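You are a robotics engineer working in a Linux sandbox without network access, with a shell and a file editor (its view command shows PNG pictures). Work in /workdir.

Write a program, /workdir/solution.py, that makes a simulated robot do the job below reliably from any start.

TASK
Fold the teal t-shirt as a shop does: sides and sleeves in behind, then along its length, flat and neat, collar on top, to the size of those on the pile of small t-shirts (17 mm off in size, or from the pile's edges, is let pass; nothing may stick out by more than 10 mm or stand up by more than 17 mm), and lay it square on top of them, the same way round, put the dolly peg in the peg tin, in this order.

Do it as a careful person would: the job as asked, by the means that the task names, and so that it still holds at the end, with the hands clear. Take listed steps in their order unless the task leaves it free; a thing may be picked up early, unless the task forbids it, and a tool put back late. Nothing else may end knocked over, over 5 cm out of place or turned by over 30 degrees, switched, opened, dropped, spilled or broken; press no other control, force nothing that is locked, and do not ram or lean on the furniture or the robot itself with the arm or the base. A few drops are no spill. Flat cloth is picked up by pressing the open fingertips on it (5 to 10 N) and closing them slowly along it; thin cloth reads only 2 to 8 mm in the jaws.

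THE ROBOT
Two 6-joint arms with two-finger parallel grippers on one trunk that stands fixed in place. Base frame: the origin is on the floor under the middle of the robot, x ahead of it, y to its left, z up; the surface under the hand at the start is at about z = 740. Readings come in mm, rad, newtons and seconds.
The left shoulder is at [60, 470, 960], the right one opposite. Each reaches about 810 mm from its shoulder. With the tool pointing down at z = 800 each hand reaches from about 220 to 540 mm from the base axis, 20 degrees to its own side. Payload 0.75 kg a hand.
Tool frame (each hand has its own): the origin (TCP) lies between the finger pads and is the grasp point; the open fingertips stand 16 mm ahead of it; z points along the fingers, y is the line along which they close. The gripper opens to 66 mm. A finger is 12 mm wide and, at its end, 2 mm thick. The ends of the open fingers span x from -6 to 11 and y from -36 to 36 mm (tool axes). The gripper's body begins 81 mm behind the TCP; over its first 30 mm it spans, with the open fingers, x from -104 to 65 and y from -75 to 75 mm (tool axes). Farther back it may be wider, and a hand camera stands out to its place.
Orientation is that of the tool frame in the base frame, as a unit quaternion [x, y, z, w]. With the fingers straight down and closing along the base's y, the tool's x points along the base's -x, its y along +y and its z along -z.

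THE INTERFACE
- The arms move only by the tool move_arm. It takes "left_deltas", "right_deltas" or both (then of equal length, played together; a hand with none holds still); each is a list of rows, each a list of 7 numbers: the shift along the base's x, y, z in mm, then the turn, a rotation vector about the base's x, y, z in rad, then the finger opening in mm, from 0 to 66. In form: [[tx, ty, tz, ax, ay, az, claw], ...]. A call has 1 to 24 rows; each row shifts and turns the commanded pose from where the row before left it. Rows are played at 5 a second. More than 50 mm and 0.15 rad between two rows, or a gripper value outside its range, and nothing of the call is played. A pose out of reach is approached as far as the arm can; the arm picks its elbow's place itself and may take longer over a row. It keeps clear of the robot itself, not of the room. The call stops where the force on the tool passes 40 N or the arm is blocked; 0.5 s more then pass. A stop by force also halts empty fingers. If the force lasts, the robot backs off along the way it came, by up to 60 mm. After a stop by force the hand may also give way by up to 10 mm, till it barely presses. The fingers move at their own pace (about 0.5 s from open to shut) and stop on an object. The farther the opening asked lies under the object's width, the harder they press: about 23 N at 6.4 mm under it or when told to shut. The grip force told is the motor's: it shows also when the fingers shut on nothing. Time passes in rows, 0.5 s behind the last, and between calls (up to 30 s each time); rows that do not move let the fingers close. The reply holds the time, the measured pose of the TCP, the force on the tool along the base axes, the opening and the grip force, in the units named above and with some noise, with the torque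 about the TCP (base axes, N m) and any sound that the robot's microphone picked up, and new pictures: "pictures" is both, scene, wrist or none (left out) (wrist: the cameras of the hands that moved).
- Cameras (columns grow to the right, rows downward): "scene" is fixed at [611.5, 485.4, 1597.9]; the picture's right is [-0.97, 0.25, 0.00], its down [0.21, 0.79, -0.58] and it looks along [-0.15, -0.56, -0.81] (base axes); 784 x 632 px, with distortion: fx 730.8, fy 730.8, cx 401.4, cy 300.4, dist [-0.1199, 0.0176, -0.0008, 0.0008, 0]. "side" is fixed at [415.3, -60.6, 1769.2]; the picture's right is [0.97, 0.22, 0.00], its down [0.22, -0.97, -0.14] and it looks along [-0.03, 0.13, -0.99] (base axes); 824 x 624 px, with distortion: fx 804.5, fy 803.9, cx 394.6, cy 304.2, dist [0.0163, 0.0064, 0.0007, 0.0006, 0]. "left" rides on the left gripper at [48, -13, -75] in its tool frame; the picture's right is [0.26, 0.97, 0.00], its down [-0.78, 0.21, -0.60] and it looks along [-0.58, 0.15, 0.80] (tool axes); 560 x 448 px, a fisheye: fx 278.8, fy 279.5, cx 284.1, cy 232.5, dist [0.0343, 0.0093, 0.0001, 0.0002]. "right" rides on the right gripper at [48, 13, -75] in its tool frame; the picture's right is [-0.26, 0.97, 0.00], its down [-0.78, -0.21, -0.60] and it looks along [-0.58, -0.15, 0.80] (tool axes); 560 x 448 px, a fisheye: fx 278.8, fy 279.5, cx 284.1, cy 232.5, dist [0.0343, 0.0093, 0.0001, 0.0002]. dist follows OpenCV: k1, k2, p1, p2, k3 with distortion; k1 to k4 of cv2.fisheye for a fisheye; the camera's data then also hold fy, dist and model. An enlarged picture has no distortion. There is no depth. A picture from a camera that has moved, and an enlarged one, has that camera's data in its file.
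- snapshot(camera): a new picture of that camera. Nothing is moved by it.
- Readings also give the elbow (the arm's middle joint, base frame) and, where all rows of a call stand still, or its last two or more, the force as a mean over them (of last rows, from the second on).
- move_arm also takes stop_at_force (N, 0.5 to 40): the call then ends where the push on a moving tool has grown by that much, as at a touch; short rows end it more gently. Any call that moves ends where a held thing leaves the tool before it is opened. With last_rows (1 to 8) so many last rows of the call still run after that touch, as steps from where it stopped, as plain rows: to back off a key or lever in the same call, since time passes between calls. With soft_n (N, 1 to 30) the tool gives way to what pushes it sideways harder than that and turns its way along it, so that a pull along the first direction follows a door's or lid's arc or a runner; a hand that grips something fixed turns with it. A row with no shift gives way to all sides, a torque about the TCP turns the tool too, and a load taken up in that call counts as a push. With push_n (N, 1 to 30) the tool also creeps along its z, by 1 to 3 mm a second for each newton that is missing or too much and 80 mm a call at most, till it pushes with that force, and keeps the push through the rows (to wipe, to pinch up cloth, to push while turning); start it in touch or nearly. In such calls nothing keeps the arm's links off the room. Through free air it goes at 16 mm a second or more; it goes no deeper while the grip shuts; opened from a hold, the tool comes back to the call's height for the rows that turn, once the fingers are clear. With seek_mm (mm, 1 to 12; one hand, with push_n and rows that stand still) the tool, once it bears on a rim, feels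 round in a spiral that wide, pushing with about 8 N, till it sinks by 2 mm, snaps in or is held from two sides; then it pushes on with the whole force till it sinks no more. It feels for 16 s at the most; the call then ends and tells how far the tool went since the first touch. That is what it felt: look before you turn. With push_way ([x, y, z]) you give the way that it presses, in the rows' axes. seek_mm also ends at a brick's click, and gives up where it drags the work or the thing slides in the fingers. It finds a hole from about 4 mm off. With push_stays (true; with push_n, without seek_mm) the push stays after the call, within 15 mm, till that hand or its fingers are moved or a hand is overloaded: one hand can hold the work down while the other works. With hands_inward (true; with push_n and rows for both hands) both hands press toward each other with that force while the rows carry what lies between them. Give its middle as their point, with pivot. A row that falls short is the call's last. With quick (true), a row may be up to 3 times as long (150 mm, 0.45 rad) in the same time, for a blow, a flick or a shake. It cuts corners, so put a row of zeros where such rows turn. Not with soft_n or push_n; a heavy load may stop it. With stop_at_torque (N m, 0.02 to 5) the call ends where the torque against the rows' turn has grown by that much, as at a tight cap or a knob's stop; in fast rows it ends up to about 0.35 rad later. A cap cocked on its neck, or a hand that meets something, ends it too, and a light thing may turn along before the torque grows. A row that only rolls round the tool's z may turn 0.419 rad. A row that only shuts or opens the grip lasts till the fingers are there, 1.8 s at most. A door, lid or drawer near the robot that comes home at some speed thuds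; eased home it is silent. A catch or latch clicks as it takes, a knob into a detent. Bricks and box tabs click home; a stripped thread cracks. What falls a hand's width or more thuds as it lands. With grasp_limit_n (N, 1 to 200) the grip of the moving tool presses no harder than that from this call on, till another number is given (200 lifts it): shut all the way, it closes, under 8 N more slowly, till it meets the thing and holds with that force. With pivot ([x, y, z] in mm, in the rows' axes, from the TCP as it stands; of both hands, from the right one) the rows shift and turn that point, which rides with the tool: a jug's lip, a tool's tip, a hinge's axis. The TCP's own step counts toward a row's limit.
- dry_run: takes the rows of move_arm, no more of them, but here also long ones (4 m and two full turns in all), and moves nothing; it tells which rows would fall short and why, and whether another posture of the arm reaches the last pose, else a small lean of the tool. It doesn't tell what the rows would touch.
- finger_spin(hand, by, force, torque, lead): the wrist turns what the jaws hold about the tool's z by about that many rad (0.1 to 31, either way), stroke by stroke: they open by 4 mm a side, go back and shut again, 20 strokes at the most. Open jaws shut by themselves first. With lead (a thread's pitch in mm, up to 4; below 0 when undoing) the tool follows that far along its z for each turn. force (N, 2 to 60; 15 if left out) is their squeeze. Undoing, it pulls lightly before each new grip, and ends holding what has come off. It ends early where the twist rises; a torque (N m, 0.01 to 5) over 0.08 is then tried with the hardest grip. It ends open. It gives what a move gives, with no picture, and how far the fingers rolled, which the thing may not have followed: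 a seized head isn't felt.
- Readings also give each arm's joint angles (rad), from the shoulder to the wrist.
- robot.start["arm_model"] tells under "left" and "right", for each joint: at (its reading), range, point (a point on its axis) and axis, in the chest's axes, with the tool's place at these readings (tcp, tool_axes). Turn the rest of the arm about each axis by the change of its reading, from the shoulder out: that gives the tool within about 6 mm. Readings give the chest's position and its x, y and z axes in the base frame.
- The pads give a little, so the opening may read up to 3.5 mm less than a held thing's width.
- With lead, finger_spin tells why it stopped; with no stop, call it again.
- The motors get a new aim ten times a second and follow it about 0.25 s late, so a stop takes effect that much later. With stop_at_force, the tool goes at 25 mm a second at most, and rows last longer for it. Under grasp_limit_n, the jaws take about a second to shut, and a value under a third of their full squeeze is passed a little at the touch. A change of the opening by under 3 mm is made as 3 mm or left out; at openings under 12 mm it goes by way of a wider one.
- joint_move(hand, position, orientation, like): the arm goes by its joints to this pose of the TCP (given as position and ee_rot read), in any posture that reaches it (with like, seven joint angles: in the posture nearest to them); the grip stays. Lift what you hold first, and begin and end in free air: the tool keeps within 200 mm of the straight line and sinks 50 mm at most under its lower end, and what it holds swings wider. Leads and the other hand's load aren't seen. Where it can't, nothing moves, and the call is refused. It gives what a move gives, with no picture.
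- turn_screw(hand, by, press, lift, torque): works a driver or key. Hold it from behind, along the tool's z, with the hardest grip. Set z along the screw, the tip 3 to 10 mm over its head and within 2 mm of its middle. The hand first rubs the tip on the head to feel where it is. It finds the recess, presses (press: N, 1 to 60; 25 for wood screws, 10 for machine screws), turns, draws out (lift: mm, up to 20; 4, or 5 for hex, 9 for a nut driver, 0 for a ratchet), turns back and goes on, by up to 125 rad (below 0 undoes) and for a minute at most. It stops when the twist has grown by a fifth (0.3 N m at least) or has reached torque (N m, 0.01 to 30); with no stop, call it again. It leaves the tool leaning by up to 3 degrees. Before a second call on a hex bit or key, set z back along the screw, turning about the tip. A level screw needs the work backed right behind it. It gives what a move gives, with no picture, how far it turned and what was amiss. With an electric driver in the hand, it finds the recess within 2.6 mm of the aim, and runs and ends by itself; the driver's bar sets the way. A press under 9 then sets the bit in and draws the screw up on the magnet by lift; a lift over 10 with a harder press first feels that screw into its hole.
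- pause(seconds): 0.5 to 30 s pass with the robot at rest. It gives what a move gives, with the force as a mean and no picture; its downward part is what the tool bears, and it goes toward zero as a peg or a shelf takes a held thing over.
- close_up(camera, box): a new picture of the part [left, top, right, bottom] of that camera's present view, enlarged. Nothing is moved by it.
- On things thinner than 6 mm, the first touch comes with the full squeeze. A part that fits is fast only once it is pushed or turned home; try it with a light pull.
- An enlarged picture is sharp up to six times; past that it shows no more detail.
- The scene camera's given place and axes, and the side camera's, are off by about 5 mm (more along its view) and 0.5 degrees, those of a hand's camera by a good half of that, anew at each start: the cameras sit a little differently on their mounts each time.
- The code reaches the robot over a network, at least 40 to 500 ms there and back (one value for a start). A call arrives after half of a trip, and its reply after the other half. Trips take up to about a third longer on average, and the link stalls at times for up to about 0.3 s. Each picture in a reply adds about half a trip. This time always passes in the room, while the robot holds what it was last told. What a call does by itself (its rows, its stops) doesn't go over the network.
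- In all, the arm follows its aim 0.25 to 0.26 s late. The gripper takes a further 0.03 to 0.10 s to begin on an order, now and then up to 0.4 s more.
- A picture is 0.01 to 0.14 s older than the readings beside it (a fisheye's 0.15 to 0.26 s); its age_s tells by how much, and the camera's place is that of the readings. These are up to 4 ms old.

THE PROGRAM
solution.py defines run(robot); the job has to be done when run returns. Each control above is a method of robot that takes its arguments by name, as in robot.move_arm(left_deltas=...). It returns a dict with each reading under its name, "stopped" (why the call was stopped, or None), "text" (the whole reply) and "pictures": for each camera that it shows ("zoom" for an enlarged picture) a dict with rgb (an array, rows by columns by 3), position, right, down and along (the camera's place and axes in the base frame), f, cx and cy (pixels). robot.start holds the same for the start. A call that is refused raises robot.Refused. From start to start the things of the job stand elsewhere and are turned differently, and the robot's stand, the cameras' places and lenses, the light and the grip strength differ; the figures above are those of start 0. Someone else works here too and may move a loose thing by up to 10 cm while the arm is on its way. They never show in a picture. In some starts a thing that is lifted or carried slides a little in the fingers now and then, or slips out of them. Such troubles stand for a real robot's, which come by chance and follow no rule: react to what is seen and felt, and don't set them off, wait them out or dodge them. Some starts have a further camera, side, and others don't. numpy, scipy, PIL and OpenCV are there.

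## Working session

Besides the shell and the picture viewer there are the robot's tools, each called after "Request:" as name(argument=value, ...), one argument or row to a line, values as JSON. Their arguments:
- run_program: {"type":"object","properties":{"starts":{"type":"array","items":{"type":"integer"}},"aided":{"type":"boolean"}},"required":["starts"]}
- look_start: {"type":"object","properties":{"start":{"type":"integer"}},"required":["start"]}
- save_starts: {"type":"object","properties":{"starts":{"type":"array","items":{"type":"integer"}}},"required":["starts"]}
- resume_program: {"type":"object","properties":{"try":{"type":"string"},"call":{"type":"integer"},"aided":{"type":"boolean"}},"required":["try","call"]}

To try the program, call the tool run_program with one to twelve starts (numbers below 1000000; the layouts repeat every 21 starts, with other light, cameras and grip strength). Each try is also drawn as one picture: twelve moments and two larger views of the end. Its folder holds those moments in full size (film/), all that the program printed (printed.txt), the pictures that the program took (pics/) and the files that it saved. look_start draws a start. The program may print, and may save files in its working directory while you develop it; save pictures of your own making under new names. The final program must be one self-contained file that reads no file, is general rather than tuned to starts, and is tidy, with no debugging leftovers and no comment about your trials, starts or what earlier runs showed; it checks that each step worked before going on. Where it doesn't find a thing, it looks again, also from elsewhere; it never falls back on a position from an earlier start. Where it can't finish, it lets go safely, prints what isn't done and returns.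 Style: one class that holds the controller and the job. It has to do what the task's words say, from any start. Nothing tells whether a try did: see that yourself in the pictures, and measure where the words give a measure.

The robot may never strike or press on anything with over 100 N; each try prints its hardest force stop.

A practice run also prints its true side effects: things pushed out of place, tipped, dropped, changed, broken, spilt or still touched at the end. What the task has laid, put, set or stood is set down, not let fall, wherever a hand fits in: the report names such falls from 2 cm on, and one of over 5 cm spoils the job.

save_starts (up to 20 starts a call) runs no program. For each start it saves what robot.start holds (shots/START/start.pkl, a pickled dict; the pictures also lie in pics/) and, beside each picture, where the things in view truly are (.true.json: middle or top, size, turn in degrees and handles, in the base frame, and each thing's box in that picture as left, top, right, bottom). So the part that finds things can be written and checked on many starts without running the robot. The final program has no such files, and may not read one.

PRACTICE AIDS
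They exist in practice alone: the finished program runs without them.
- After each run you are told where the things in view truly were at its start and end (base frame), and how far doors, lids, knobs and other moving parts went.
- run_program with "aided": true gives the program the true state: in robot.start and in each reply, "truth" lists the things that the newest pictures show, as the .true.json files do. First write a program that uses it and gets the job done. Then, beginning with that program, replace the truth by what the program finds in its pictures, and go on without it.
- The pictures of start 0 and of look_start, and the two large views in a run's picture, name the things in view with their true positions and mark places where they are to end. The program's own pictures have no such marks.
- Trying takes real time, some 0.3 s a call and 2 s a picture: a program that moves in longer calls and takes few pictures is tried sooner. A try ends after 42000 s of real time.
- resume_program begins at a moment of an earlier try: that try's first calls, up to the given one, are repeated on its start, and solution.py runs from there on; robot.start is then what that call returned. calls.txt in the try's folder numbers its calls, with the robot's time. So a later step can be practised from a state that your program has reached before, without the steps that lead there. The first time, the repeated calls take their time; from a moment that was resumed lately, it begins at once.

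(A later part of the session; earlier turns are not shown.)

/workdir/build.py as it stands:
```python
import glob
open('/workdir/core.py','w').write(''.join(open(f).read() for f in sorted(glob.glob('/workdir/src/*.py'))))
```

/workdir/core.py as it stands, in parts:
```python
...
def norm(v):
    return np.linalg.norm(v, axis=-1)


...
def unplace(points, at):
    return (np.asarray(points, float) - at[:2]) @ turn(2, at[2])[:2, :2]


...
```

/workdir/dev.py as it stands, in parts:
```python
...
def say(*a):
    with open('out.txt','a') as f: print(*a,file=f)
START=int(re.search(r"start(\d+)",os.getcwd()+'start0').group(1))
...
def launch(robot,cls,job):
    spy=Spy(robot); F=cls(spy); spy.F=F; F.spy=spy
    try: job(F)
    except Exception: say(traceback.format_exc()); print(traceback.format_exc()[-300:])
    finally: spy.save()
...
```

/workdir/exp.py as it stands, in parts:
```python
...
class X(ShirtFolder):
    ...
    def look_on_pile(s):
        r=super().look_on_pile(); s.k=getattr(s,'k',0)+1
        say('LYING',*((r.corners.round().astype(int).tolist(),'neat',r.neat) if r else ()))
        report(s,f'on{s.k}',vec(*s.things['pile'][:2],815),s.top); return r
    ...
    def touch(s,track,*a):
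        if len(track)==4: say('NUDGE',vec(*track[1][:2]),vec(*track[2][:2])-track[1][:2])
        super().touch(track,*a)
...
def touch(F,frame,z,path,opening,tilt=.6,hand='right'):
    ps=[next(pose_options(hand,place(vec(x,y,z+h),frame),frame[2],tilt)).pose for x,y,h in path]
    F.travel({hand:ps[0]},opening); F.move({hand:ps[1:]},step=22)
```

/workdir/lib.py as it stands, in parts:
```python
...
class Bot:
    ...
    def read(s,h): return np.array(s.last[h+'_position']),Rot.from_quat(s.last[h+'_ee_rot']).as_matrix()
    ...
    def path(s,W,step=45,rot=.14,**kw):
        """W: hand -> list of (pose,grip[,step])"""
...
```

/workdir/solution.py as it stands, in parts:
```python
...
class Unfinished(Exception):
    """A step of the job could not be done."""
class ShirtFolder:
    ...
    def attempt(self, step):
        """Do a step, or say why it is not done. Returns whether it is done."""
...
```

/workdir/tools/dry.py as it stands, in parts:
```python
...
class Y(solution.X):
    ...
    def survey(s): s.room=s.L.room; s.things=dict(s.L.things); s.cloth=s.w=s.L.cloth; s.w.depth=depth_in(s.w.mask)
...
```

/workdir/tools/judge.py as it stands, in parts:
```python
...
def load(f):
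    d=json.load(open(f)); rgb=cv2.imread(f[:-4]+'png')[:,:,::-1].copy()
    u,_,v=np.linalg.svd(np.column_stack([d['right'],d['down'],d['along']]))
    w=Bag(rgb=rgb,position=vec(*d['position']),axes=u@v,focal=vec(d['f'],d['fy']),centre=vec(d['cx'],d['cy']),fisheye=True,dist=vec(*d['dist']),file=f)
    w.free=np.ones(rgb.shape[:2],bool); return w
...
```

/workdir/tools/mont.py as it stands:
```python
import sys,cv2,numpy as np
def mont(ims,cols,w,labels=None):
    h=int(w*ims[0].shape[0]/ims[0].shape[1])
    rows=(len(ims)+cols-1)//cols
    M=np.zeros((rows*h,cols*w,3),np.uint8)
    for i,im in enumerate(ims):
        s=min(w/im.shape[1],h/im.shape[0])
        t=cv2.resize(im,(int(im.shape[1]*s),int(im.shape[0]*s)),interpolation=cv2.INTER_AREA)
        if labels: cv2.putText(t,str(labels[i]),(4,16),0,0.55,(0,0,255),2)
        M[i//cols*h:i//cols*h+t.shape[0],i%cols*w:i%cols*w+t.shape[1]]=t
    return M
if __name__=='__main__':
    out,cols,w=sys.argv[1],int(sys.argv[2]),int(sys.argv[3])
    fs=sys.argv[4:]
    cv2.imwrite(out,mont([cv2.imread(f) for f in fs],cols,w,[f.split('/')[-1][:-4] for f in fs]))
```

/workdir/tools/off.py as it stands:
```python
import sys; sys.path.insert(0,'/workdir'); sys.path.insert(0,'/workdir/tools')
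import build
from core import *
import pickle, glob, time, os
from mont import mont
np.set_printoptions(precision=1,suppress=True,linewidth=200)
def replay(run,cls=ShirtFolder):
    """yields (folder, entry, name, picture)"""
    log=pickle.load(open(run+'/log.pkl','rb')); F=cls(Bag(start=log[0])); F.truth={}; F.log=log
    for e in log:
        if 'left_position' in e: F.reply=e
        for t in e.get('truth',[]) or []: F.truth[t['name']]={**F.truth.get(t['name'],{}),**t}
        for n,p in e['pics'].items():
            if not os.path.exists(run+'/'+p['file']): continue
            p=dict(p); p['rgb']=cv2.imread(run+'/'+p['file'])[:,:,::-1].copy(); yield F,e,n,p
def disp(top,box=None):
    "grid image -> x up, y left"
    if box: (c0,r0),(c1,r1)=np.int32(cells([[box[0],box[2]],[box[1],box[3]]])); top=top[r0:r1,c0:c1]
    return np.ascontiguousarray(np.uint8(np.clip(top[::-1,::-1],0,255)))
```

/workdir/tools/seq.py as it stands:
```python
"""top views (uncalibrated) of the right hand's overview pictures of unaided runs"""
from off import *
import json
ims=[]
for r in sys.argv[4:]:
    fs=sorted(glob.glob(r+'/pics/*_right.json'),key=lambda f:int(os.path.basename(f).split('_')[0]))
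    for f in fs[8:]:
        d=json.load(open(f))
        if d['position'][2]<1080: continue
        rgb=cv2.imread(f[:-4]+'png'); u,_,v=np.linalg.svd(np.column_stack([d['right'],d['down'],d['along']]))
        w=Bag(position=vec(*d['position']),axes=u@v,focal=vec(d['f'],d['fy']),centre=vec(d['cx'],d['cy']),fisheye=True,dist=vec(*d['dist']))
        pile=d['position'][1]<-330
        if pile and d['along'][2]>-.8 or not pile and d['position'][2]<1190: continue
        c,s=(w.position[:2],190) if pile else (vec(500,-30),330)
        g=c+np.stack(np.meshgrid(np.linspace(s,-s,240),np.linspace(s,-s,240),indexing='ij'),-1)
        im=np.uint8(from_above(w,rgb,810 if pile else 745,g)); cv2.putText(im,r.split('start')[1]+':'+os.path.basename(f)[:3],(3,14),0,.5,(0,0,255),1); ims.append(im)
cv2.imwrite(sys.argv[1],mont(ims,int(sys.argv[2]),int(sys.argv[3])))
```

View /workdir/runs/062_start718/film.png

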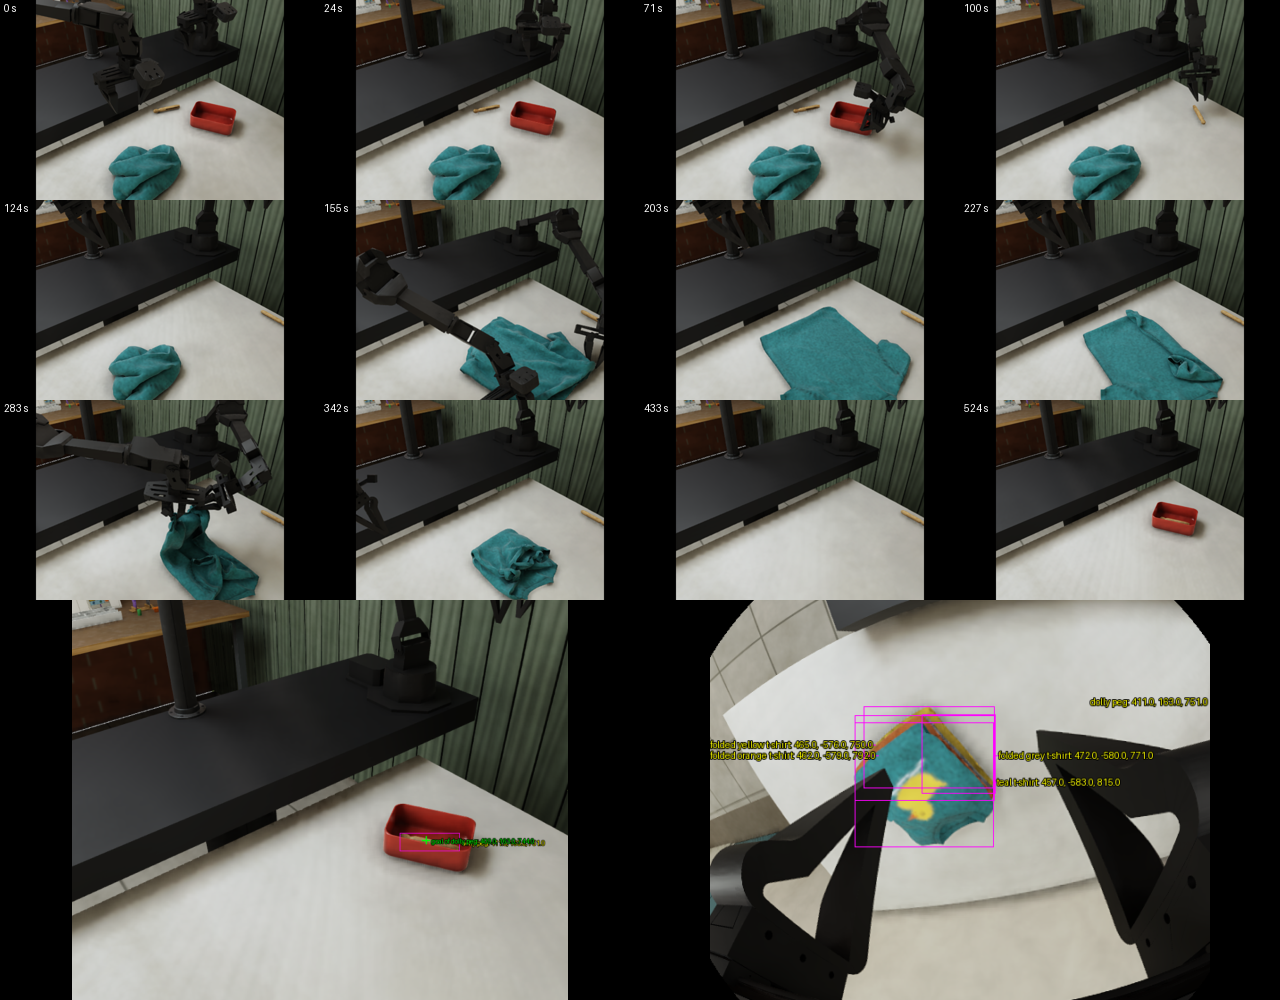

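```bash
cd /workdir; for f in runs/04[2578]*/out.txt runs/055*/out.txt; do n=$(echo $f | cut -d/ -f2); echo "$n L$(( ${n##*start} % 21 )): $(grep -E "REPORT|TIDY" $f | sed -E 's/.*REPORT (folded)?.* z ([0-9]+)\.0 ([0-9]+)\.0 slab.*/\1\3/; s/.*TIDY //' | tr '\n' ' ')"; done; grep -n "top_z" -r tools/*.py dev.py | head; python - <<'E'
import pickle
log=pickle.load(open('/workdir/runs/055_start188/log.pkl','rb'))
for e in log[::-1]:
    t=[t for t in e.get('truth') or [] if 'shirt' in t['name']]
    if len(t)>1: print(e['n'],t); break
E
```

```text
042_start126 L0: folded59 54 False 
042_start127 L1: folded55 56 53 52 54 44 True 
042_start130 L4: folded45 57 53 52 51 52 51 42 True 
042_start131 L5: folded68 43 37 37 36 False folded51 53 45 43 42 42 43 37 True 
042_start133 L7: folded44 46 49 54 57 43 43 38 True 
042_start134 L8: folded49 58 54 54 53 49 47 43 True 
042_start137 L11: folded40 47 48 43 44 45 43 37 True 
042_start138 L12: folded63 57 56 43 43 39 True 
042_start139 L13: folded65 57 55 54 56 56 56 56 56 56 56 56 56 56 56 False 
042_start140 L14: folded45 54 53 51 52 50 35 True 
042_start141 L15: folded54 42 48 38 38 38 38 31 True 
042_start143 L17: folded52 40 43 48 37 37 31 True 
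045_start144 L18: folded58 43 39 36 False folded48 37 34 28 True 
045_start145 L19: folded43 49 36 41 46 32 True 
045_start146 L20: folded51 39 37 32 True 
045_start147 L0: folded61 53 38 39 39 True 
045_start148 L1: folded51 55 40 39 34 35 34 36 34 True 
045_start149 L2: folded52 53 53 51 43 43 43 40 34 True 
045_start150 L3: folded37 40 38 35 29 True 
045_start153 L6: folded53 45 37 37 34 True 
045_start156 L9: folded53 42 39 43 33 True 
045_start157 L10: folded46 58 37 34 False folded48 46 40 35 True 
045_start160 L13: folded67 folded49 51 51 51 51 45 44 44 33 33 33 33 33 33 33 33 False 
045_start163 L16: folded54 47 37 36 33 True 
047_start176 L8: folded55 45 39 39 38 36 True 
047_start177 L9: folded47 52 36 37 36 33 True 
047_start180 L12: folded42 53 36 38 35 True 
047_start181 L13: folded70 46 46 46 46 46 46 46 46 46 46 46 46 46 46 46 46 46 False folded72 64 52 52 52 52 52 52 52 52 49 49 49 49 49 49 49 49 False 
047_start182 L14: folded48 42 39 41 28 True 
047_start185 L17: folded74 42 38 38 40 35 True 
047_start186 L18: folded36 41 34 34 34 32 True 
047_start190 L1: folded44 39 38 37 33 29 True 
047_start191 L2: folded41 44 43 38 30 True 
047_start193 L4: folded48 52 41 41 35 True 
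047_start202 L13: folded54 44 40 38 41 40 39 39 39 38 38 False folded54 54 34 34 34 34 34 34 34 34 33 33 33 33 33 33 33 33 False 
047_start223 L13: folded75 46 36 39 40 40 40 40 40 40 37 37 37 37 37 37 37 37 False folded57 51 34 36 38 38 38 38 38 38 35 35 35 35 35 35 35 35 False 
048_start192 L3: folded52 48 43 43 36 True 
048_start197 L8: folded50 46 42 45 38 True 
048_start206 L17: folded64 58 41 40 38 True 
048_start227 L17: folded65 53 40 41 36 True 
048_start244 L13: folded66 49 47 46 42 43 43 43 45 36 36 38 False 
048_start265 L13: folded62 62 58 58 57 58 58 57 57 47 44 45 46 46 44 43 44 35 False 
048_start286 L13: folded61 66 59 58 58 58 59 60 60 42 True 
048_start307 L13: folded63 69 50 42 38 33 35 32 33 31 30 30 30 29 31 31 29 False 
048_start328 L13: folded61 69 50 51 60 46 50 51 False 
048_start349 L13: folded57 50 36 38 39 38 37 37 35 33 31 31 False 
055_start187 L19: folded46 52 38 39 37 True 
055_start188 L20: folded60 49 45 39 True 
055_start195 L6: folded56 40 39 39 33 31 31 31 31 31 False 
055_start198 L9: folded56 52 40 39 37 True 
055_start216 L6: folded45 45 34 35 31 True 
055_start370 L13: folded40 55 37 40 43 39 True 
055_start391 L13: folded54 52 48 46 41 41 41 40 40 39 43 41 40 39 36 35 False 
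055_start412 L13: folded53 51 40 40 42 42 41 39 41 True 
055_start433 L13: folded51 52 37 43 33 37 39 False 
055_start454 L13: folded55 50 40 39 40 35 True 
055_start475 L13: folded51 53 42 42 41 42 41 41 43 39 True 
055_start496 L13: 
tools/maps.py:12:        cv2.putText(im,f"{r.split('start')[-1]}:{c.n} {c.tag} {c.area/1000:.0f}k z{c.truth.get('top_z',740)-740:.0f}",(3,14),0,.45,(0,0,200),1); row.append(im)
tools/xfer.py:21:    print('   before',loc(a.truth,A,-1),a.truth['centre'][2]-740,a.truth['top_z']-740); print('   after ',loc(b.truth,T),b.truth['centre'][2]-802,b.truth['top_z']-802)
dev.py:41:    say('== ',tag,f"n={F.spy.n} area={F.cloth.area:.0f} hid={F.cloth.hidden:.2f} duck={len(F.cloth.duck)}",t.get('own_corners'),t.get('neck'),t.get('centre'),t.get('top_z'))
290 [{'name': 'teal t-shirt', 'centre': [346.0, -702.0, 816.0], 'corners': [[261.0, -797.0, 814.0], [475.0, -756.0, 797.0], [426.0, -608.0, 810.0], [241.0, -643.0, 810.0]], 'top_z': 841.0, 'own_corners': [[420.0, -684.0, 811.0], [400.0, -696.0, 813.0], [387.0, -646.0, 803.0], [394.0, -645.0, 836.0]], 'lies_open': 0.25, 'neck': [450.0, -706.0, 804.0]}, {'name': 'folded orange t-shirt', 'centre': [347.0, -707.0, 792.0], 'size': [189.0, 229.0, 21.0], 'yaw': -82.0, 'tilt': 0, 'foot_top_z': [782.0, 802.0]}, {'name': 'folded grey t-shirt', 'centre': [359.0, -702.0, 771.0], 'size': [189.0, 229.0, 21.0], 'yaw': -80.0, 'tilt': 0, 'foot_top_z': [758.0, 783.0]}, {'name': 'folded yellow t-shirt', 'centre': [352.0, -697.0, 750.0], 'size': [189.0, 229.0, 21.0], 'yaw': -83.0, 'tilt': 0, 'foot_top_z': [738.0, 762.0]}]
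```

```bash
cd /workdir; export PYTHONPATH=$PYTHONPATH:/workdir:/workdir/tools; cat dev.py; python - <<'E'
from off import *
for r in sorted(glob.glob('runs/055*'))[:11]+sorted(glob.glob('runs/048*'))[:4]:
    log=pickle.load(open(r+'/log.pkl','rb')); o=[]
    for e in log:
        t=[t for t in e.get('truth') or [] if 'teal' in t['name']]
        if t and 808<t[0]['centre'][2]<825 and t[0]['top_z']<875 and 'right_position' in e and 'pile' in e.get('things',{}):
            p=unplace(e['right_position'][:2],e['things']['pile'])
            if e['right_position'][2]<900 and norm(p)<150: o.append(f"({p[0]:.0f},{p[1]:.0f}){t[0]['top_z']-802:.0f}")
    print(r[-3:],' '.join(o[-11:]))
E
```

```text
import sys,os,re,time,pickle,traceback; sys.path.insert(0,'/workdir')
from core import *
import core
np.set_printoptions(precision=1,suppress=True,linewidth=200)
def say(*a):
    with open('out.txt','a') as f: print(*a,file=f)
START=int(re.search(r"start(\d+)",os.getcwd()+'start0').group(1))
class Spy:
    def __init__(s,robot):
        s.r=robot; s.start=robot.start; s.Refused=robot.Refused; s.log=[]; s.n=0; s.truth={}; s.F=None; s.note(robot.start,'start',{},0)
    def note(s,r,name,kw,dt):
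        for t in r.get('truth',[]) or []: s.truth[t['name']]={**s.truth.get(t['name'],{}),**t}
        e={k:v for k,v in r.items() if k!='pictures'}; e['call']=(name,kw); e['n']=s.n; e['dt']=dt; e['pics']={}
        if s.F: e['errors']=s.F.errors; e['things']=s.F.things; e['homes']=s.F.homes; e['arms']={h:Bag(**vars(a)) for h,a in s.F.arms.items()}
        for c,p in r.get('pictures',{}).items():
            e['pics'][c]={k:v for k,v in p.items() if k!='rgb'}; e['pics'][c]['file']=f'p{s.n:03d}_{c}.jpg'
            cv2.imwrite(e['pics'][c]['file'],p['rgb'][:,:,::-1],[cv2.IMWRITE_JPEG_QUALITY,97,cv2.IMWRITE_JPEG_SAMPLING_FACTOR,cv2.IMWRITE_JPEG_SAMPLING_FACTOR_444])
        s.log.append(pickle.loads(pickle.dumps(e)))
    def save(s): pickle.dump(s.log,open('log.pkl','wb'))
    def __getattr__(s,name):
        def call(**kw):
            t=time.time(); r=getattr(s.r,name)(**kw); s.n+=1; s.note(r,name,kw,time.time()-t)
            if name=='move_arm':
                F=s.F; F.reply=r; who=[f.name for f in traceback.extract_stack() if 'core' in f.filename or 'solution' in f.filename][-3:-1]
                o=f"#{s.n} {'/'.join(who)} t={r['time_s']} real={time.time()-t:.0f}"
                for h in HANDS:
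                    if h+'_deltas' in kw: o+=f" {h[0]}:{F.tip(h).round()} t{F.arms[h].pose[4]:.1f} e={(F.tip(h)-F.arms[h].pose[:3]).round()} Fz={r[h+'_wrist_force'][2]:.0f} g={r[h+'_finger_gap']}"
                say(o)
                x=[l[:230] for l in r['text'].split('\n') if not l.startswith(('left_','right_','chest','time','left joints','right joints','stops so'))]
                if any(x): say('    !!',x)
            return r
        return call
def launch(robot,cls,job):
    spy=Spy(robot); F=cls(spy); spy.F=F; F.spy=spy
    try: job(F)
    except Exception: say(traceback.format_exc()); print(traceback.format_exc()[-300:])
    finally: spy.save()
def state(F): return {k:v for k,v in vars(F).items() if k not in('robot','spy','reply','cloth')}
def shirt(F,tag):
    t=F.spy.truth.get('teal t-shirt',{})
    say('== ',tag,f"n={F.spy.n} area={F.cloth.area:.0f} hid={F.cloth.hidden:.2f} duck={len(F.cloth.duck)}",t.get('own_corners'),t.get('neck'),t.get('centre'),t.get('top_z'))
    num=0;den=1e-12
    for v in F.cloth.views:
        w=from_above(v,v.free,TABLE+4)*sharpness(v)**2*(6 if v.name=='side' else 1); num=num+w[...,None]*from_above(v,v.rgb/F.white[v.name]*220,TABLE+4); den=den+w
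    c=Bag(**vars(F.cloth)); c.views=None; c.depth=None; c.top=np.uint8(np.clip(num/den[...,None],0,255)); c.tag=tag; c.truth=t; c.n=F.spy.n; c.bench=F.bench
    pickle.dump(c,open(f'm{F.spy.n:03d}.pkl','wb'))
187 (58,58)39 (61,-68)39 (63,2)36 (27,52)36 (26,-18)37 (-5,-35)31 (-5,46)35 (-38,16)35 (-63,-63)37 (-73,3)37 (-75,72)37
188 (-6,-58)45 (62,-62)45 (58,7)44 (21,58)39 (22,-13)40 (-9,-26)40 (-9,53)40 (-44,23)40 (-67,-57)39 (-78,9)40 (-78,80)39
195 (-68,55)31 (71,-67)31 (74,7)31 (32,56)30 (34,-16)30 (2,-29)30 (2,54)31 (-32,20)30 (-55,-59)30 (-67,5)30 (-67,76)31
198 (55,65)39 (62,-69)39 (60,4)37 (27,52)37 (27,-18)37 (-5,-33)32 (-6,48)35 (-39,16)34 (-64,-63)36 (-75,2)37 (-76,72)37
216 (63,63)35 (70,-69)35 (72,4)35 (33,54)35 (36,-17)35 (1,-33)34 (1,48)34 (-33,20)34 (-56,-62)32 (-69,3)32 (-68,73)31
370 (-69,62)43 (14,-32)40 (42,41)40 (34,70)42 (17,-32)40 (-3,-17)34 (-7,94)37 (-40,34)37 (-39,-40)38 (-70,15)39 (-78,97)39
391 (19,-31)36 (18,-26)36 (46,40)34 (25,74)34 (26,3)34 (0,-10)33 (-6,83)35 (-44,42)35 (-74,-53)34 (-78,28)34 (-79,98)35
412 (18,-30)39 (20,-28)38 (46,40)37 (26,73)38 (29,2)37 (2,-13)37 (-4,83)42 (-42,41)41 (-73,-55)41 (-76,24)41 (-73,98)41
433 (-76,-37)37 (13,-19)32 (38,55)34 (26,80)35 (20,-6)38 (4,-10)33 (-3,76)39 (-38,46)39 (-71,-48)39 (-71,31)39 (-76,102)39
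454 (-61,65)40 (18,-28)40 (46,39)37 (28,72)38 (27,-0)35 (4,-15)33 (-3,79)35 (-38,38)35 (-71,-56)35 (-68,21)35 (-72,94)35
475 (-59,67)43 (20,-26)42 (49,41)40 (28,74)39 (28,3)39 (1,-10)38 (-3,95)38 (-38,41)39 (-70,-54)39 (-74,25)39 (-73,97)39
192 (47,73)43 (54,-57)43 (54,12)43 (16,63)42 (17,-7)42 (-17,-20)41 (-13,45)40 (-51,30)40 (-59,-44)37 (-82,10)36 (-83,82)36
197 (63,66)45 (68,-60)45 (72,10)45 (44,68)44 (31,-8)44 (-1,-24)43 (-2,48)42 (-36,28)42 (-38,-44)38 (-70,12)38 (-71,82)38
206 (-77,-44)40 (59,-60)40 (62,6)36 (34,66)37 (23,-12)34 (-9,-26)37 (-8,45)37 (-47,27)37 (-45,-44)37 (-78,9)38 (-77,78)38
227 (-77,63)41 (55,-61)41 (55,9)37 (18,59)39 (18,-11)36 (-14,-28)37 (-13,41)37 (-51,22)37 (-62,-51)36 (-82,5)36 (-83,76)36
```

```bash
cd /workdir; export PYTHONPATH=$PYTHONPATH:/workdir:/workdir/tools; cat > wrap_pat.py <<'E'
import sys; sys.path.insert(0,'/workdir')
from exp import *
core.LAY_ATTEMPTS=1
T0=time.time()
_once=X.spread_once
def once(s,fit):
    if time.time()-T0>3000: raise Unfinished('dev time limit')
    return _once(s,fit)
X.spread_once=once
def rows(spec): return [(x,(1-2*(i%2))*y) for i,(x,n) in enumerate(spec) for y in 35*(np.arange(n)-(n-1)/2)]
MID=rows(((48,4),(14,3),(-20,4),(-54,3)))
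VAR={'A':[(*p,z,36) for p in MID for z in (47,1,47)],
     'B':[(*p,z,36) for p in MID for z in (47,-6,-6,-6,-6,-6,47)],
     'C':[(p[0],p[1]+d,z,36) for p in MID for d,z in ((0,47),(0,3),(8,3),(-8,3),(8,3),(-8,3),(0,3),(0,47))],
     'D':[(*p,z,o) for p in MID for z,o in ((47,30),(4,30),(4,42),(4,42),(47,42))]}
ORDER=['ABCD','BCDA','CDAB','DABC']
def variants(F,order):
    for k in order:
        F.touch(VAR[k],F.things['pile'][2]-np.pi/2); say('VARIANT',k); F.look_on_pile()
def job(F):
    F.survey(); F.attempt(F.fold_and_stack)
    if not hasattr(F,'top') and not getattr(F,'dry',0): return
    say('VARIANT','0',F.spy.n); 
    if F.look_on_pile(): variants(F,ORDER[START%4])
def run(robot): launch(robot,X,job)
E
cp wrap_pat.py solution.py; timeout 300 python tools/dry.py 0 2>&1 | tail -3; grep -c VARIANT /tmp/fk/out.txt; grep -n Traceback /tmp/fk/out.txt
```

```text
0 19s lay@51 lay@83 side@104 side@120 hem@154 slide@169 stack slant 0.0 [-0.2 -0.2 -0.4 -0.9 -1.2 -1.2 -1.2] -1.25@208 end 527
5
```

Request:
run_program(
  starts=[719,720,721,722,723,724,725,726,727],
  aided=true,
)

```text
start 719: the program ran to its end; ended at 708 s after 276 calls; force stops 0; side effects: none; picture: runs/063_start719/film.png
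truly, at the start (base frame, mm): teal t-shirt middle [335.0, -171.0, 766.0], its own corners (two of the hem, then the upper outer ends) [[350.0, -182.0, 741.0], [334.0, -117.0, 741.0], [324.0, -76.0, 745.0], [377.0, -260.0, 741.0]], the middle of its top edge [368.0, -60.0, 741.0], 24% lying open; dolly peg middle [325.0, 33.0, 747.0], turned 161.0 degrees; peg tin top [470.0, 115.0, 744.0], turned -88.0 degrees; peg tin middle [470.0, 115.0, 765.0], turned -88.0 degrees
truly, at the end (base frame, mm): teal t-shirt middle [518.0, -675.0, 812.0], its own corners (two of the hem, then the upper outer ends) [[588.0, -607.0, 810.0], [611.0, -679.0, 806.0], [549.0, -622.0, 804.0], [531.0, -678.0, 811.0]], the middle of its top edge [629.0, -630.0, 805.0], 29% lying open; dolly peg middle [533.0, 364.0, 747.0], turned 91.0 degrees; peg tin top [762.0, 304.0, 744.0], turned -104.0 degrees; folded orange t-shirt middle [519.0, -662.0, 792.0], turned -71.0 degrees; folded grey t-shirt middle [529.0, -663.0, 771.0], turned -69.0 degrees; folded yellow t-shirt middle [521.0, -662.0, 750.0], turned -70.0 degrees

start 720: the program ran to its end; ended at 830 s after 325 calls; force stops 0; side effects: none; picture: runs/063_start720/film.png
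truly, at the start (base frame, mm): teal t-shirt middle [494.0, -134.0, 766.0], its own corners (two of the hem, then the upper outer ends) [[512.0, -139.0, 741.0], [475.0, -84.0, 741.0], [451.0, -49.0, 745.0], [564.0, -204.0, 741.0]], the middle of its top edge [488.0, -19.0, 741.0], 24% lying open; dolly peg middle [295.0, 24.0, 747.0], turned -158.0 degrees; peg tin top [654.0, 105.0, 744.0], turned -112.0 degrees; folded orange t-shirt middle [540.0, -505.0, 792.0], turned -107.0 degrees; folded grey t-shirt middle [549.0, -513.0, 771.0], turned -106.0 degrees; folded yellow t-shirt middle [544.0, -505.0, 750.0], turned -109.0 degrees
truly, at the end (base frame, mm): teal t-shirt middle [538.0, -501.0, 814.0], its own corners (two of the hem, then the upper outer ends) [[624.0, -462.0, 811.0], [587.0, -551.0, 808.0], [605.0, -464.0, 803.0], [560.0, -472.0, 821.0]], the middle of its top edge [649.0, -541.0, 805.0], 27% lying open; dolly peg middle [471.0, 403.0, 747.0], turned -75.0 degrees; peg tin top [681.0, 343.0, 744.0], turned -120.0 degrees; folded orange t-shirt middle [543.0, -505.0, 792.0], turned -107.0 degrees; folded grey t-shirt middle [549.0, -514.0, 771.0], turned -106.0 degrees; folded yellow t-shirt middle [544.0, -505.0, 750.0], turned -109.0 degrees

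start 721: the program ran to its end; ended at 733 s after 266 calls; force stops 0; side effects: none; picture: runs/063_start721/film.png
truly, at the start (base frame, mm): teal t-shirt middle [522.0, -88.0, 766.0], its own corners (two of the hem, then the upper outer ends) [[540.0, -91.0, 741.0], [495.0, -42.0, 741.0], [465.0, -12.0, 745.0], [602.0, -146.0, 741.0]], the middle of its top edge [496.0, 24.0, 741.0], 24% lying open; dolly peg middle [338.0, 143.0, 747.0], turned 146.0 degrees; peg tin top [586.0, 206.0, 744.0], turned -104.0 degrees; peg tin middle [586.0, 206.0, 765.0], turned -104.0 degrees
truly, at the end (base frame, mm): teal t-shirt middle [508.0, -630.0, 815.0], its own corners (two of the hem, then the upper outer ends) [[558.0, -604.0, 808.0], [489.0, -653.0, 809.0], [532.0, -565.0, 803.0], [523.0, -550.0, 815.0]], the middle of its top edge [620.0, -590.0, 803.0], 27% lying open; dolly peg middle [383.0, 402.0, 747.0], turned 179.0 degrees; peg tin top [563.0, 401.0, 744.0], turned 89.0 degrees; folded orange t-shirt middle [511.0, -615.0, 792.0], turned -70.0 degrees; peg tin middle [563.0, 401.0, 765.0], turned 89.0 degrees

start 722: the program ran to its end; ended at 683 s after 254 calls; force stops 0; side effects: none; picture: runs/063_start722/film.png
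truly, at the start (base frame, mm): teal t-shirt middle [554.0, -115.0, 766.0], its own corners (two of the hem, then the upper outer ends) [[572.0, -119.0, 741.0], [533.0, -65.0, 741.0], [508.0, -31.0, 745.0], [626.0, -182.0, 741.0]], the middle of its top edge [543.0, 0.0, 741.0], 24% lying open; dolly peg middle [349.0, 39.0, 747.0], turned -44.0 degrees; peg tin top [552.0, 132.0, 744.0], turned -80.0 degrees; peg tin middle [552.0, 132.0, 765.0], turned -80.0 degrees
truly, at the end (base frame, mm): teal t-shirt middle [543.0, -677.0, 814.0], its own corners (two of the hem, then the upper outer ends) [[632.0, -657.0, 807.0], [595.0, -718.0, 809.0], [596.0, -644.0, 803.0], [531.0, -622.0, 815.0]], the middle of its top edge [661.0, -686.0, 804.0], 28% lying open; dolly peg middle [541.0, 362.0, 747.0], turned -90.0 degrees; peg tin top [761.0, 285.0, 744.0], turned -135.0 degrees; folded orange t-shirt middle [552.0, -681.0, 792.0], turned -94.0 degrees; folded grey t-shirt middle [560.0, -685.0, 771.0], turned -93.0 degrees; folded yellow t-shirt middle [553.0, -681.0, 750.0], turned -95.0 degrees

start 723: the program ran to its end; ended at 687 s after 270 calls; force stops 0; side effects: none; picture: runs/063_start723/film.png
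truly, at the start (base frame, mm): teal t-shirt middle [474.0, -227.0, 766.0], its own corners (two of the hem, then the upper outer ends) [[488.0, -239.0, 741.0], [477.0, -173.0, 741.0], [470.0, -132.0, 745.0], [509.0, -319.0, 741.0]], the middle of its top edge [515.0, -120.0, 741.0], 24% lying open; dolly peg middle [406.0, 149.0, 747.0], turned -144.0 degrees; peg tin top [558.0, 56.0, 744.0], turned -56.0 degrees; peg tin middle [558.0, 56.0, 765.0], turned -56.0 degrees
truly, at the end (base frame, mm): teal t-shirt middle [506.0, -645.0, 813.0], its own corners (two of the hem, then the upper outer ends) [[589.0, -674.0, 812.0], [571.0, -683.0, 807.0], [593.0, -618.0, 804.0], [510.0, -688.0, 815.0]], the middle of its top edge [614.0, -687.0, 806.0], 27% lying open; dolly peg middle [533.0, 323.0, 747.0], turned -90.0 degrees; peg tin top [754.0, 263.0, 744.0], turned -105.0 degrees; folded orange t-shirt middle [516.0, -645.0, 792.0], turned -115.0 degrees; folded grey t-shirt middle [521.0, -648.0, 771.0], turned -114.0 degrees; folded yellow t-shirt middle [517.0, -639.0, 750.0], turned -116.0 degrees

start 724: the program ran to its end; ended at 737 s after 253 calls; force stops 1, the hardest at 40 N; side effects: none; picture: runs/063_start724/film.png
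truly, at the start (base frame, mm): teal t-shirt middle [408.0, -205.0, 766.0], its own corners (two of the hem, then the upper outer ends) [[425.0, -212.0, 741.0], [396.0, -153.0, 741.0], [376.0, -115.0, 745.0], [469.0, -283.0, 741.0]], the middle of its top edge [416.0, -90.0, 741.0], 24% lying open; dolly peg middle [353.0, 100.0, 747.0], turned 126.0 degrees; peg tin top [545.0, 59.0, 744.0], turned -64.0 degrees; peg tin middle [545.0, 59.0, 765.0], turned -64.0 degrees
truly, at the end (base frame, mm): teal t-shirt middle [390.0, -606.0, 813.0], its own corners (two of the hem, then the upper outer ends) [[463.0, -544.0, 807.0], [458.0, -590.0, 807.0], [418.0, -544.0, 805.0], [395.0, -595.0, 816.0]], the middle of its top edge [499.0, -582.0, 792.0], 27% lying open; dolly peg middle [519.0, 359.0, 747.0], turned 89.0 degrees; peg tin top [764.0, 319.0, 744.0], turned -90.0 degrees; folded orange t-shirt middle [385.0, -621.0, 792.0], turned -67.0 degrees; folded grey t-shirt middle [393.0, -623.0, 771.0], turned -65.0 degrees; folded yellow t-shirt middle [385.0, -618.0, 750.0], turned -68.0 degrees

start 725: the program ran to its end; ended at 698 s after 264 calls; force stops 1, the hardest at 40 N; side effects: none; picture: runs/063_start725/film.png
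truly, at the start (base frame, mm): teal t-shirt middle [509.0, -184.0, 766.0], its own corners (two of the hem, then the upper outer ends) [[527.0, -191.0, 741.0], [493.0, -133.0, 741.0], [471.0, -97.0, 745.0], [575.0, -258.0, 741.0]], the middle of its top edge [508.0, -69.0, 741.0], 24% lying open; dolly peg middle [326.0, 35.0, 747.0], turned 125.0 degrees; peg tin top [488.0, 86.0, 744.0], turned -108.0 degrees; peg tin middle [488.0, 86.0, 765.0], turned -108.0 degrees
truly, at the end (base frame, mm): teal t-shirt middle [488.0, -662.0, 813.0], its own corners (two of the hem, then the upper outer ends) [[559.0, -615.0, 805.0], [554.0, -665.0, 807.0], [547.0, -605.0, 803.0], [519.0, -596.0, 818.0]], the middle of its top edge [592.0, -670.0, 804.0], 27% lying open; dolly peg middle [540.0, 320.0, 747.0], turned 89.0 degrees; peg tin top [761.0, 241.0, 744.0], turned -135.0 degrees; folded orange t-shirt middle [494.0, -665.0, 792.0], turned -90.0 degrees; folded grey t-shirt middle [505.0, -665.0, 771.0], turned -89.0 degrees; folded yellow t-shirt middle [496.0, -661.0, 750.0], turned -91.0 degrees

start 726: the program ran to its end; ended at 685 s after 259 calls; force stops 0; side effects: none; picture: runs/063_start726/film.png
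truly, at the start (base frame, mm): teal t-shirt middle [408.0, -40.0, 766.0], its own corners (two of the hem, then the upper outer ends) [[427.0, -41.0, 741.0], [379.0, 5.0, 741.0], [348.0, 33.0, 745.0], [492.0, -92.0, 741.0]], the middle of its top edge [376.0, 71.0, 741.0], 24% lying open; dolly peg middle [336.0, 236.0, 747.0], turned 1.0 degrees; peg tin top [575.0, 234.0, 744.0], turned -88.0 degrees; peg tin middle [575.0, 234.0, 765.0], turned -88.0 degrees
truly, at the end (base frame, mm): teal t-shirt middle [525.0, -545.0, 814.0], its own corners (two of the hem, then the upper outer ends) [[598.0, -493.0, 807.0], [611.0, -563.0, 806.0], [534.0, -484.0, 804.0], [542.0, -476.0, 817.0]], the middle of its top edge [639.0, -533.0, 798.0], 27% lying open; dolly peg middle [371.0, 406.0, 747.0], turned 0.0 degrees; peg tin top [554.0, 406.0, 744.0], turned -90.0 degrees; folded orange t-shirt middle [524.0, -557.0, 792.0], turned -74.0 degrees; folded grey t-shirt middle [531.0, -555.0, 771.0], turned -73.0 degrees; folded yellow t-shirt middle [523.0, -554.0, 750.0], turned -74.0 degrees; peg tin middle [554.0, 406.0, 765.0], turned -90.0 degrees

start 727: the program ran to its end; ended at 885 s after 352 calls; force stops 0; side effects: none; picture: runs/063_start727/film.png
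truly, at the start (base frame, mm): teal t-shirt middle [513.0, 48.0, 766.0], its own corners (two of the hem, then the upper outer ends) [[530.0, 58.0, 741.0], [464.0, 67.0, 741.0], [422.0, 72.0, 745.0], [612.0, 54.0, 741.0]], the middle of its top edge [423.0, 119.0, 741.0], 24% lying open; dolly peg middle [243.0, 97.0, 747.0], turned -139.0 degrees; peg tin top [290.0, 256.0, 744.0], turned -64.0 degrees; peg tin middle [290.0, 256.0, 765.0], turned -64.0 degrees
truly, at the end (base frame, mm): teal t-shirt middle [735.0, -233.0, 815.0], its own corners (two of the hem, then the upper outer ends) [[794.0, -187.0, 808.0], [785.0, -234.0, 808.0], [740.0, -195.0, 803.0], [768.0, -158.0, 824.0]], the middle of its top edge [836.0, -155.0, 818.0], 27% lying open; dolly peg middle [389.0, 455.0, 747.0], turned 180.0 degrees; peg tin top [568.0, 460.0, 744.0], turned -90.0 degrees; folded orange t-shirt middle [740.0, -241.0, 792.0], turned -50.0 degrees; folded grey t-shirt middle [748.0, -239.0, 771.0], turned -49.0 degrees; folded yellow t-shirt middle [740.0, -241.0, 750.0], turned -52.0 degrees; peg tin middle [568.0, 460.0, 765.0], turned -90.0 degrees
Not done (fold and stack): the t-shirt is on the pile, but not as neatly as asked
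```

```bash
cd /workdir; cp core.py solution.py; export PYTHONPATH=$PYTHONPATH:/workdir:/workdir/tools; cat > tools/pats.py <<'E'
import glob,re,sys
for r in sys.argv[1:]:
    o=[]; tag=''
    for l in open(r+'/out.txt'):
        if l.startswith('FIT'): size=l.split('size')[1].strip(); ov=re.search(r' (0\.\d\d)\d ',l)[1]
        if l.startswith('LYING'): neat='' if 'True' in l else '!'
        if l.startswith('VARIANT'): tag=l.split()[1]
        m=re.search(r'REPORT (\w+).* z (\d+)\.0 (\d+)\.0',l)
        if m: o.append(f"\n    {tag}: top {m[3]} mid {m[2]} {ov} {size}{neat}" if tag else m[3])
    print(r,*o)
E
python tools/pats.py runs/063*; grep -B1 "!!.*force" runs/063*/out.txt | cut -c1-330
```

```text
runs/063_start719 45 38 30 31 27 
    0: top 27 mid 11 0.92 [232.7 195.2] 
    D: top 28 mid 10 0.92 [234.3 194.2] 
    A: top 27 mid 10 0.92 [232.9 193.3] 
    B: top 27 mid 10 0.92 [233.3 193.8] 
    C: top 27 mid 10 0.91 [233.1 189.1]!
runs/063_start720 53 45 42 39 33 
    0: top 33 mid 13 0.94 [223.3 190.2] 
    A: top 33 mid 13 0.94 [221.9 190.2] 
    B: top 35 mid 13 0.95 [223.  189.4] 
    C: top 35 mid 13 0.94 [223.4 188.5] 
    D: top 35 mid 12 0.94 [224.9 188.9]
runs/063_start721 55 46 40 40 36 
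    0: top 36 mid 14 0.94 [226.4 186.3] 
    B: top 36 mid 14 0.93 [227.4 183.1] 
    C: top 36 mid 14 0.94 [227.6 181.9]! 
    D: top 36 mid 13 0.94 [227.3 181.9]! 
    A: top 34 mid 13 0.94 [227.4 181.8]!
runs/063_start722 56 46 42 43 35 
    0: top 35 mid 12 0.94 [230.9 192.5] 
    C: top 36 mid 12 0.93 [233.3 193. ] 
    D: top 36 mid 12 0.93 [233.8 193. ] 
    A: top 36 mid 12 0.93 [234.  192.8] 
    B: top 36 mid 12 0.93 [233.6 191.8]
runs/063_start723 48 41 39 39 40 31 
    0: top 31 mid 12 0.91 [236.6 183.2] 
    D: top 31 mid 11 0.90 [239.6 183. ] 
    A: top 30 mid 11 0.91 [239.2 184.3] 
    B: top 30 mid 11 0.91 [238.2 182.5] 
    C: top 30 mid 11 0.91 [237.6 184.3]
runs/063_start724 47 49 36 36 32 
    0: top 32 mid 12 0.95 [219.2 177.6] 
    A: top 32 mid 12 0.95 [220.1 178.4] 
    B: top 36 mid 12 0.93 [218.9 170.9]! 
    C: top 32 mid 12 0.94 [213.1 178. ]! 
    D: top 31 mid 11 0.94 [213.7 176.9]!
runs/063_start725 47 46 45 33 33 30 
    0: top 30 mid 11 0.92 [229.9 191.5] 
    B: top 30 mid 11 0.92 [229.9 190.1] 
    C: top 30 mid 11 0.92 [227.9 189.7] 
    D: top 30 mid 11 0.92 [231.  189.4]! 
    A: top 29 mid 11 0.92 [229.8 189.6]!
runs/063_start726 54 41 39 40 37 33 
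    0: top 33 mid 12 0.93 [227.  191.4] 
    C: top 33 mid 12 0.93 [231.  191.2]! 
    D: top 32 mid 12 0.93 [231.1 192.2]! 
    A: top 32 mid 12 0.92 [232.5 191.9]! 
    B: top 36 mid 12 0.94 [224.  189.5]!
runs/063_start727 56 50 45 45 52 51 49 50 40 40 42 41 38 
    0: top 38 mid 13 0.85 [249.5 193.1]! 
    D: top 38 mid 13 0.85 [248.6 194.1]! 
    A: top 37 mid 13 0.85 [248.8 195.1]! 
    B: top 37 mid 13 0.84 [247.7 194.1]! 
    C: top 37 mid 13 0.85 [243.3 196.2]!
runs/063_start724/out.txt-#225 move/<genexpr> t=613.9 real=180 r:[ 380. -587.  812.] t0.1 e=[ 36.  88. -37.] Fz=7 g=35.1
runs/063_start724/out.txt:    !! ['stopped in row 21 (right hand): the force on the tool passed its limit at 40 N (the readings are from after the stop); the commanded pose is now the measured one']
--
runs/063_start725/out.txt-#67 move/<genexpr> t=160.6 real=15 l:[486. -74. 751.] t0.6 e=[ 5. -5. 11.] Fz=2 g=3.8 r:[ 592. -268.  741.] t0.1 e=[-0. -2.  1.] Fz=3 g=18.9
runs/063_start725/out.txt:    !! ['stopped in row 1 (left hand): the force on the tool passed its limit at 40 N (the readings are from after the stop); the commanded pose is now the measured one']
```

```bash
cd /workdir; export PYTHONPATH=$PYTHONPATH:/workdir:/workdir/tools; cmp solution.py runs/062_start718/solution.py && echo identical; python -c "import ast;ast.parse(open('solution.py').read())"; grep -niE "trial|debug|layout|earlier|start [0-9]|todo|truth|open\(" solution.py; grep -c "^class" solution.py; rm -f a.png; python tools/seq.py a.png 16 124 runs/062_*
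```

```text
identical
2
```

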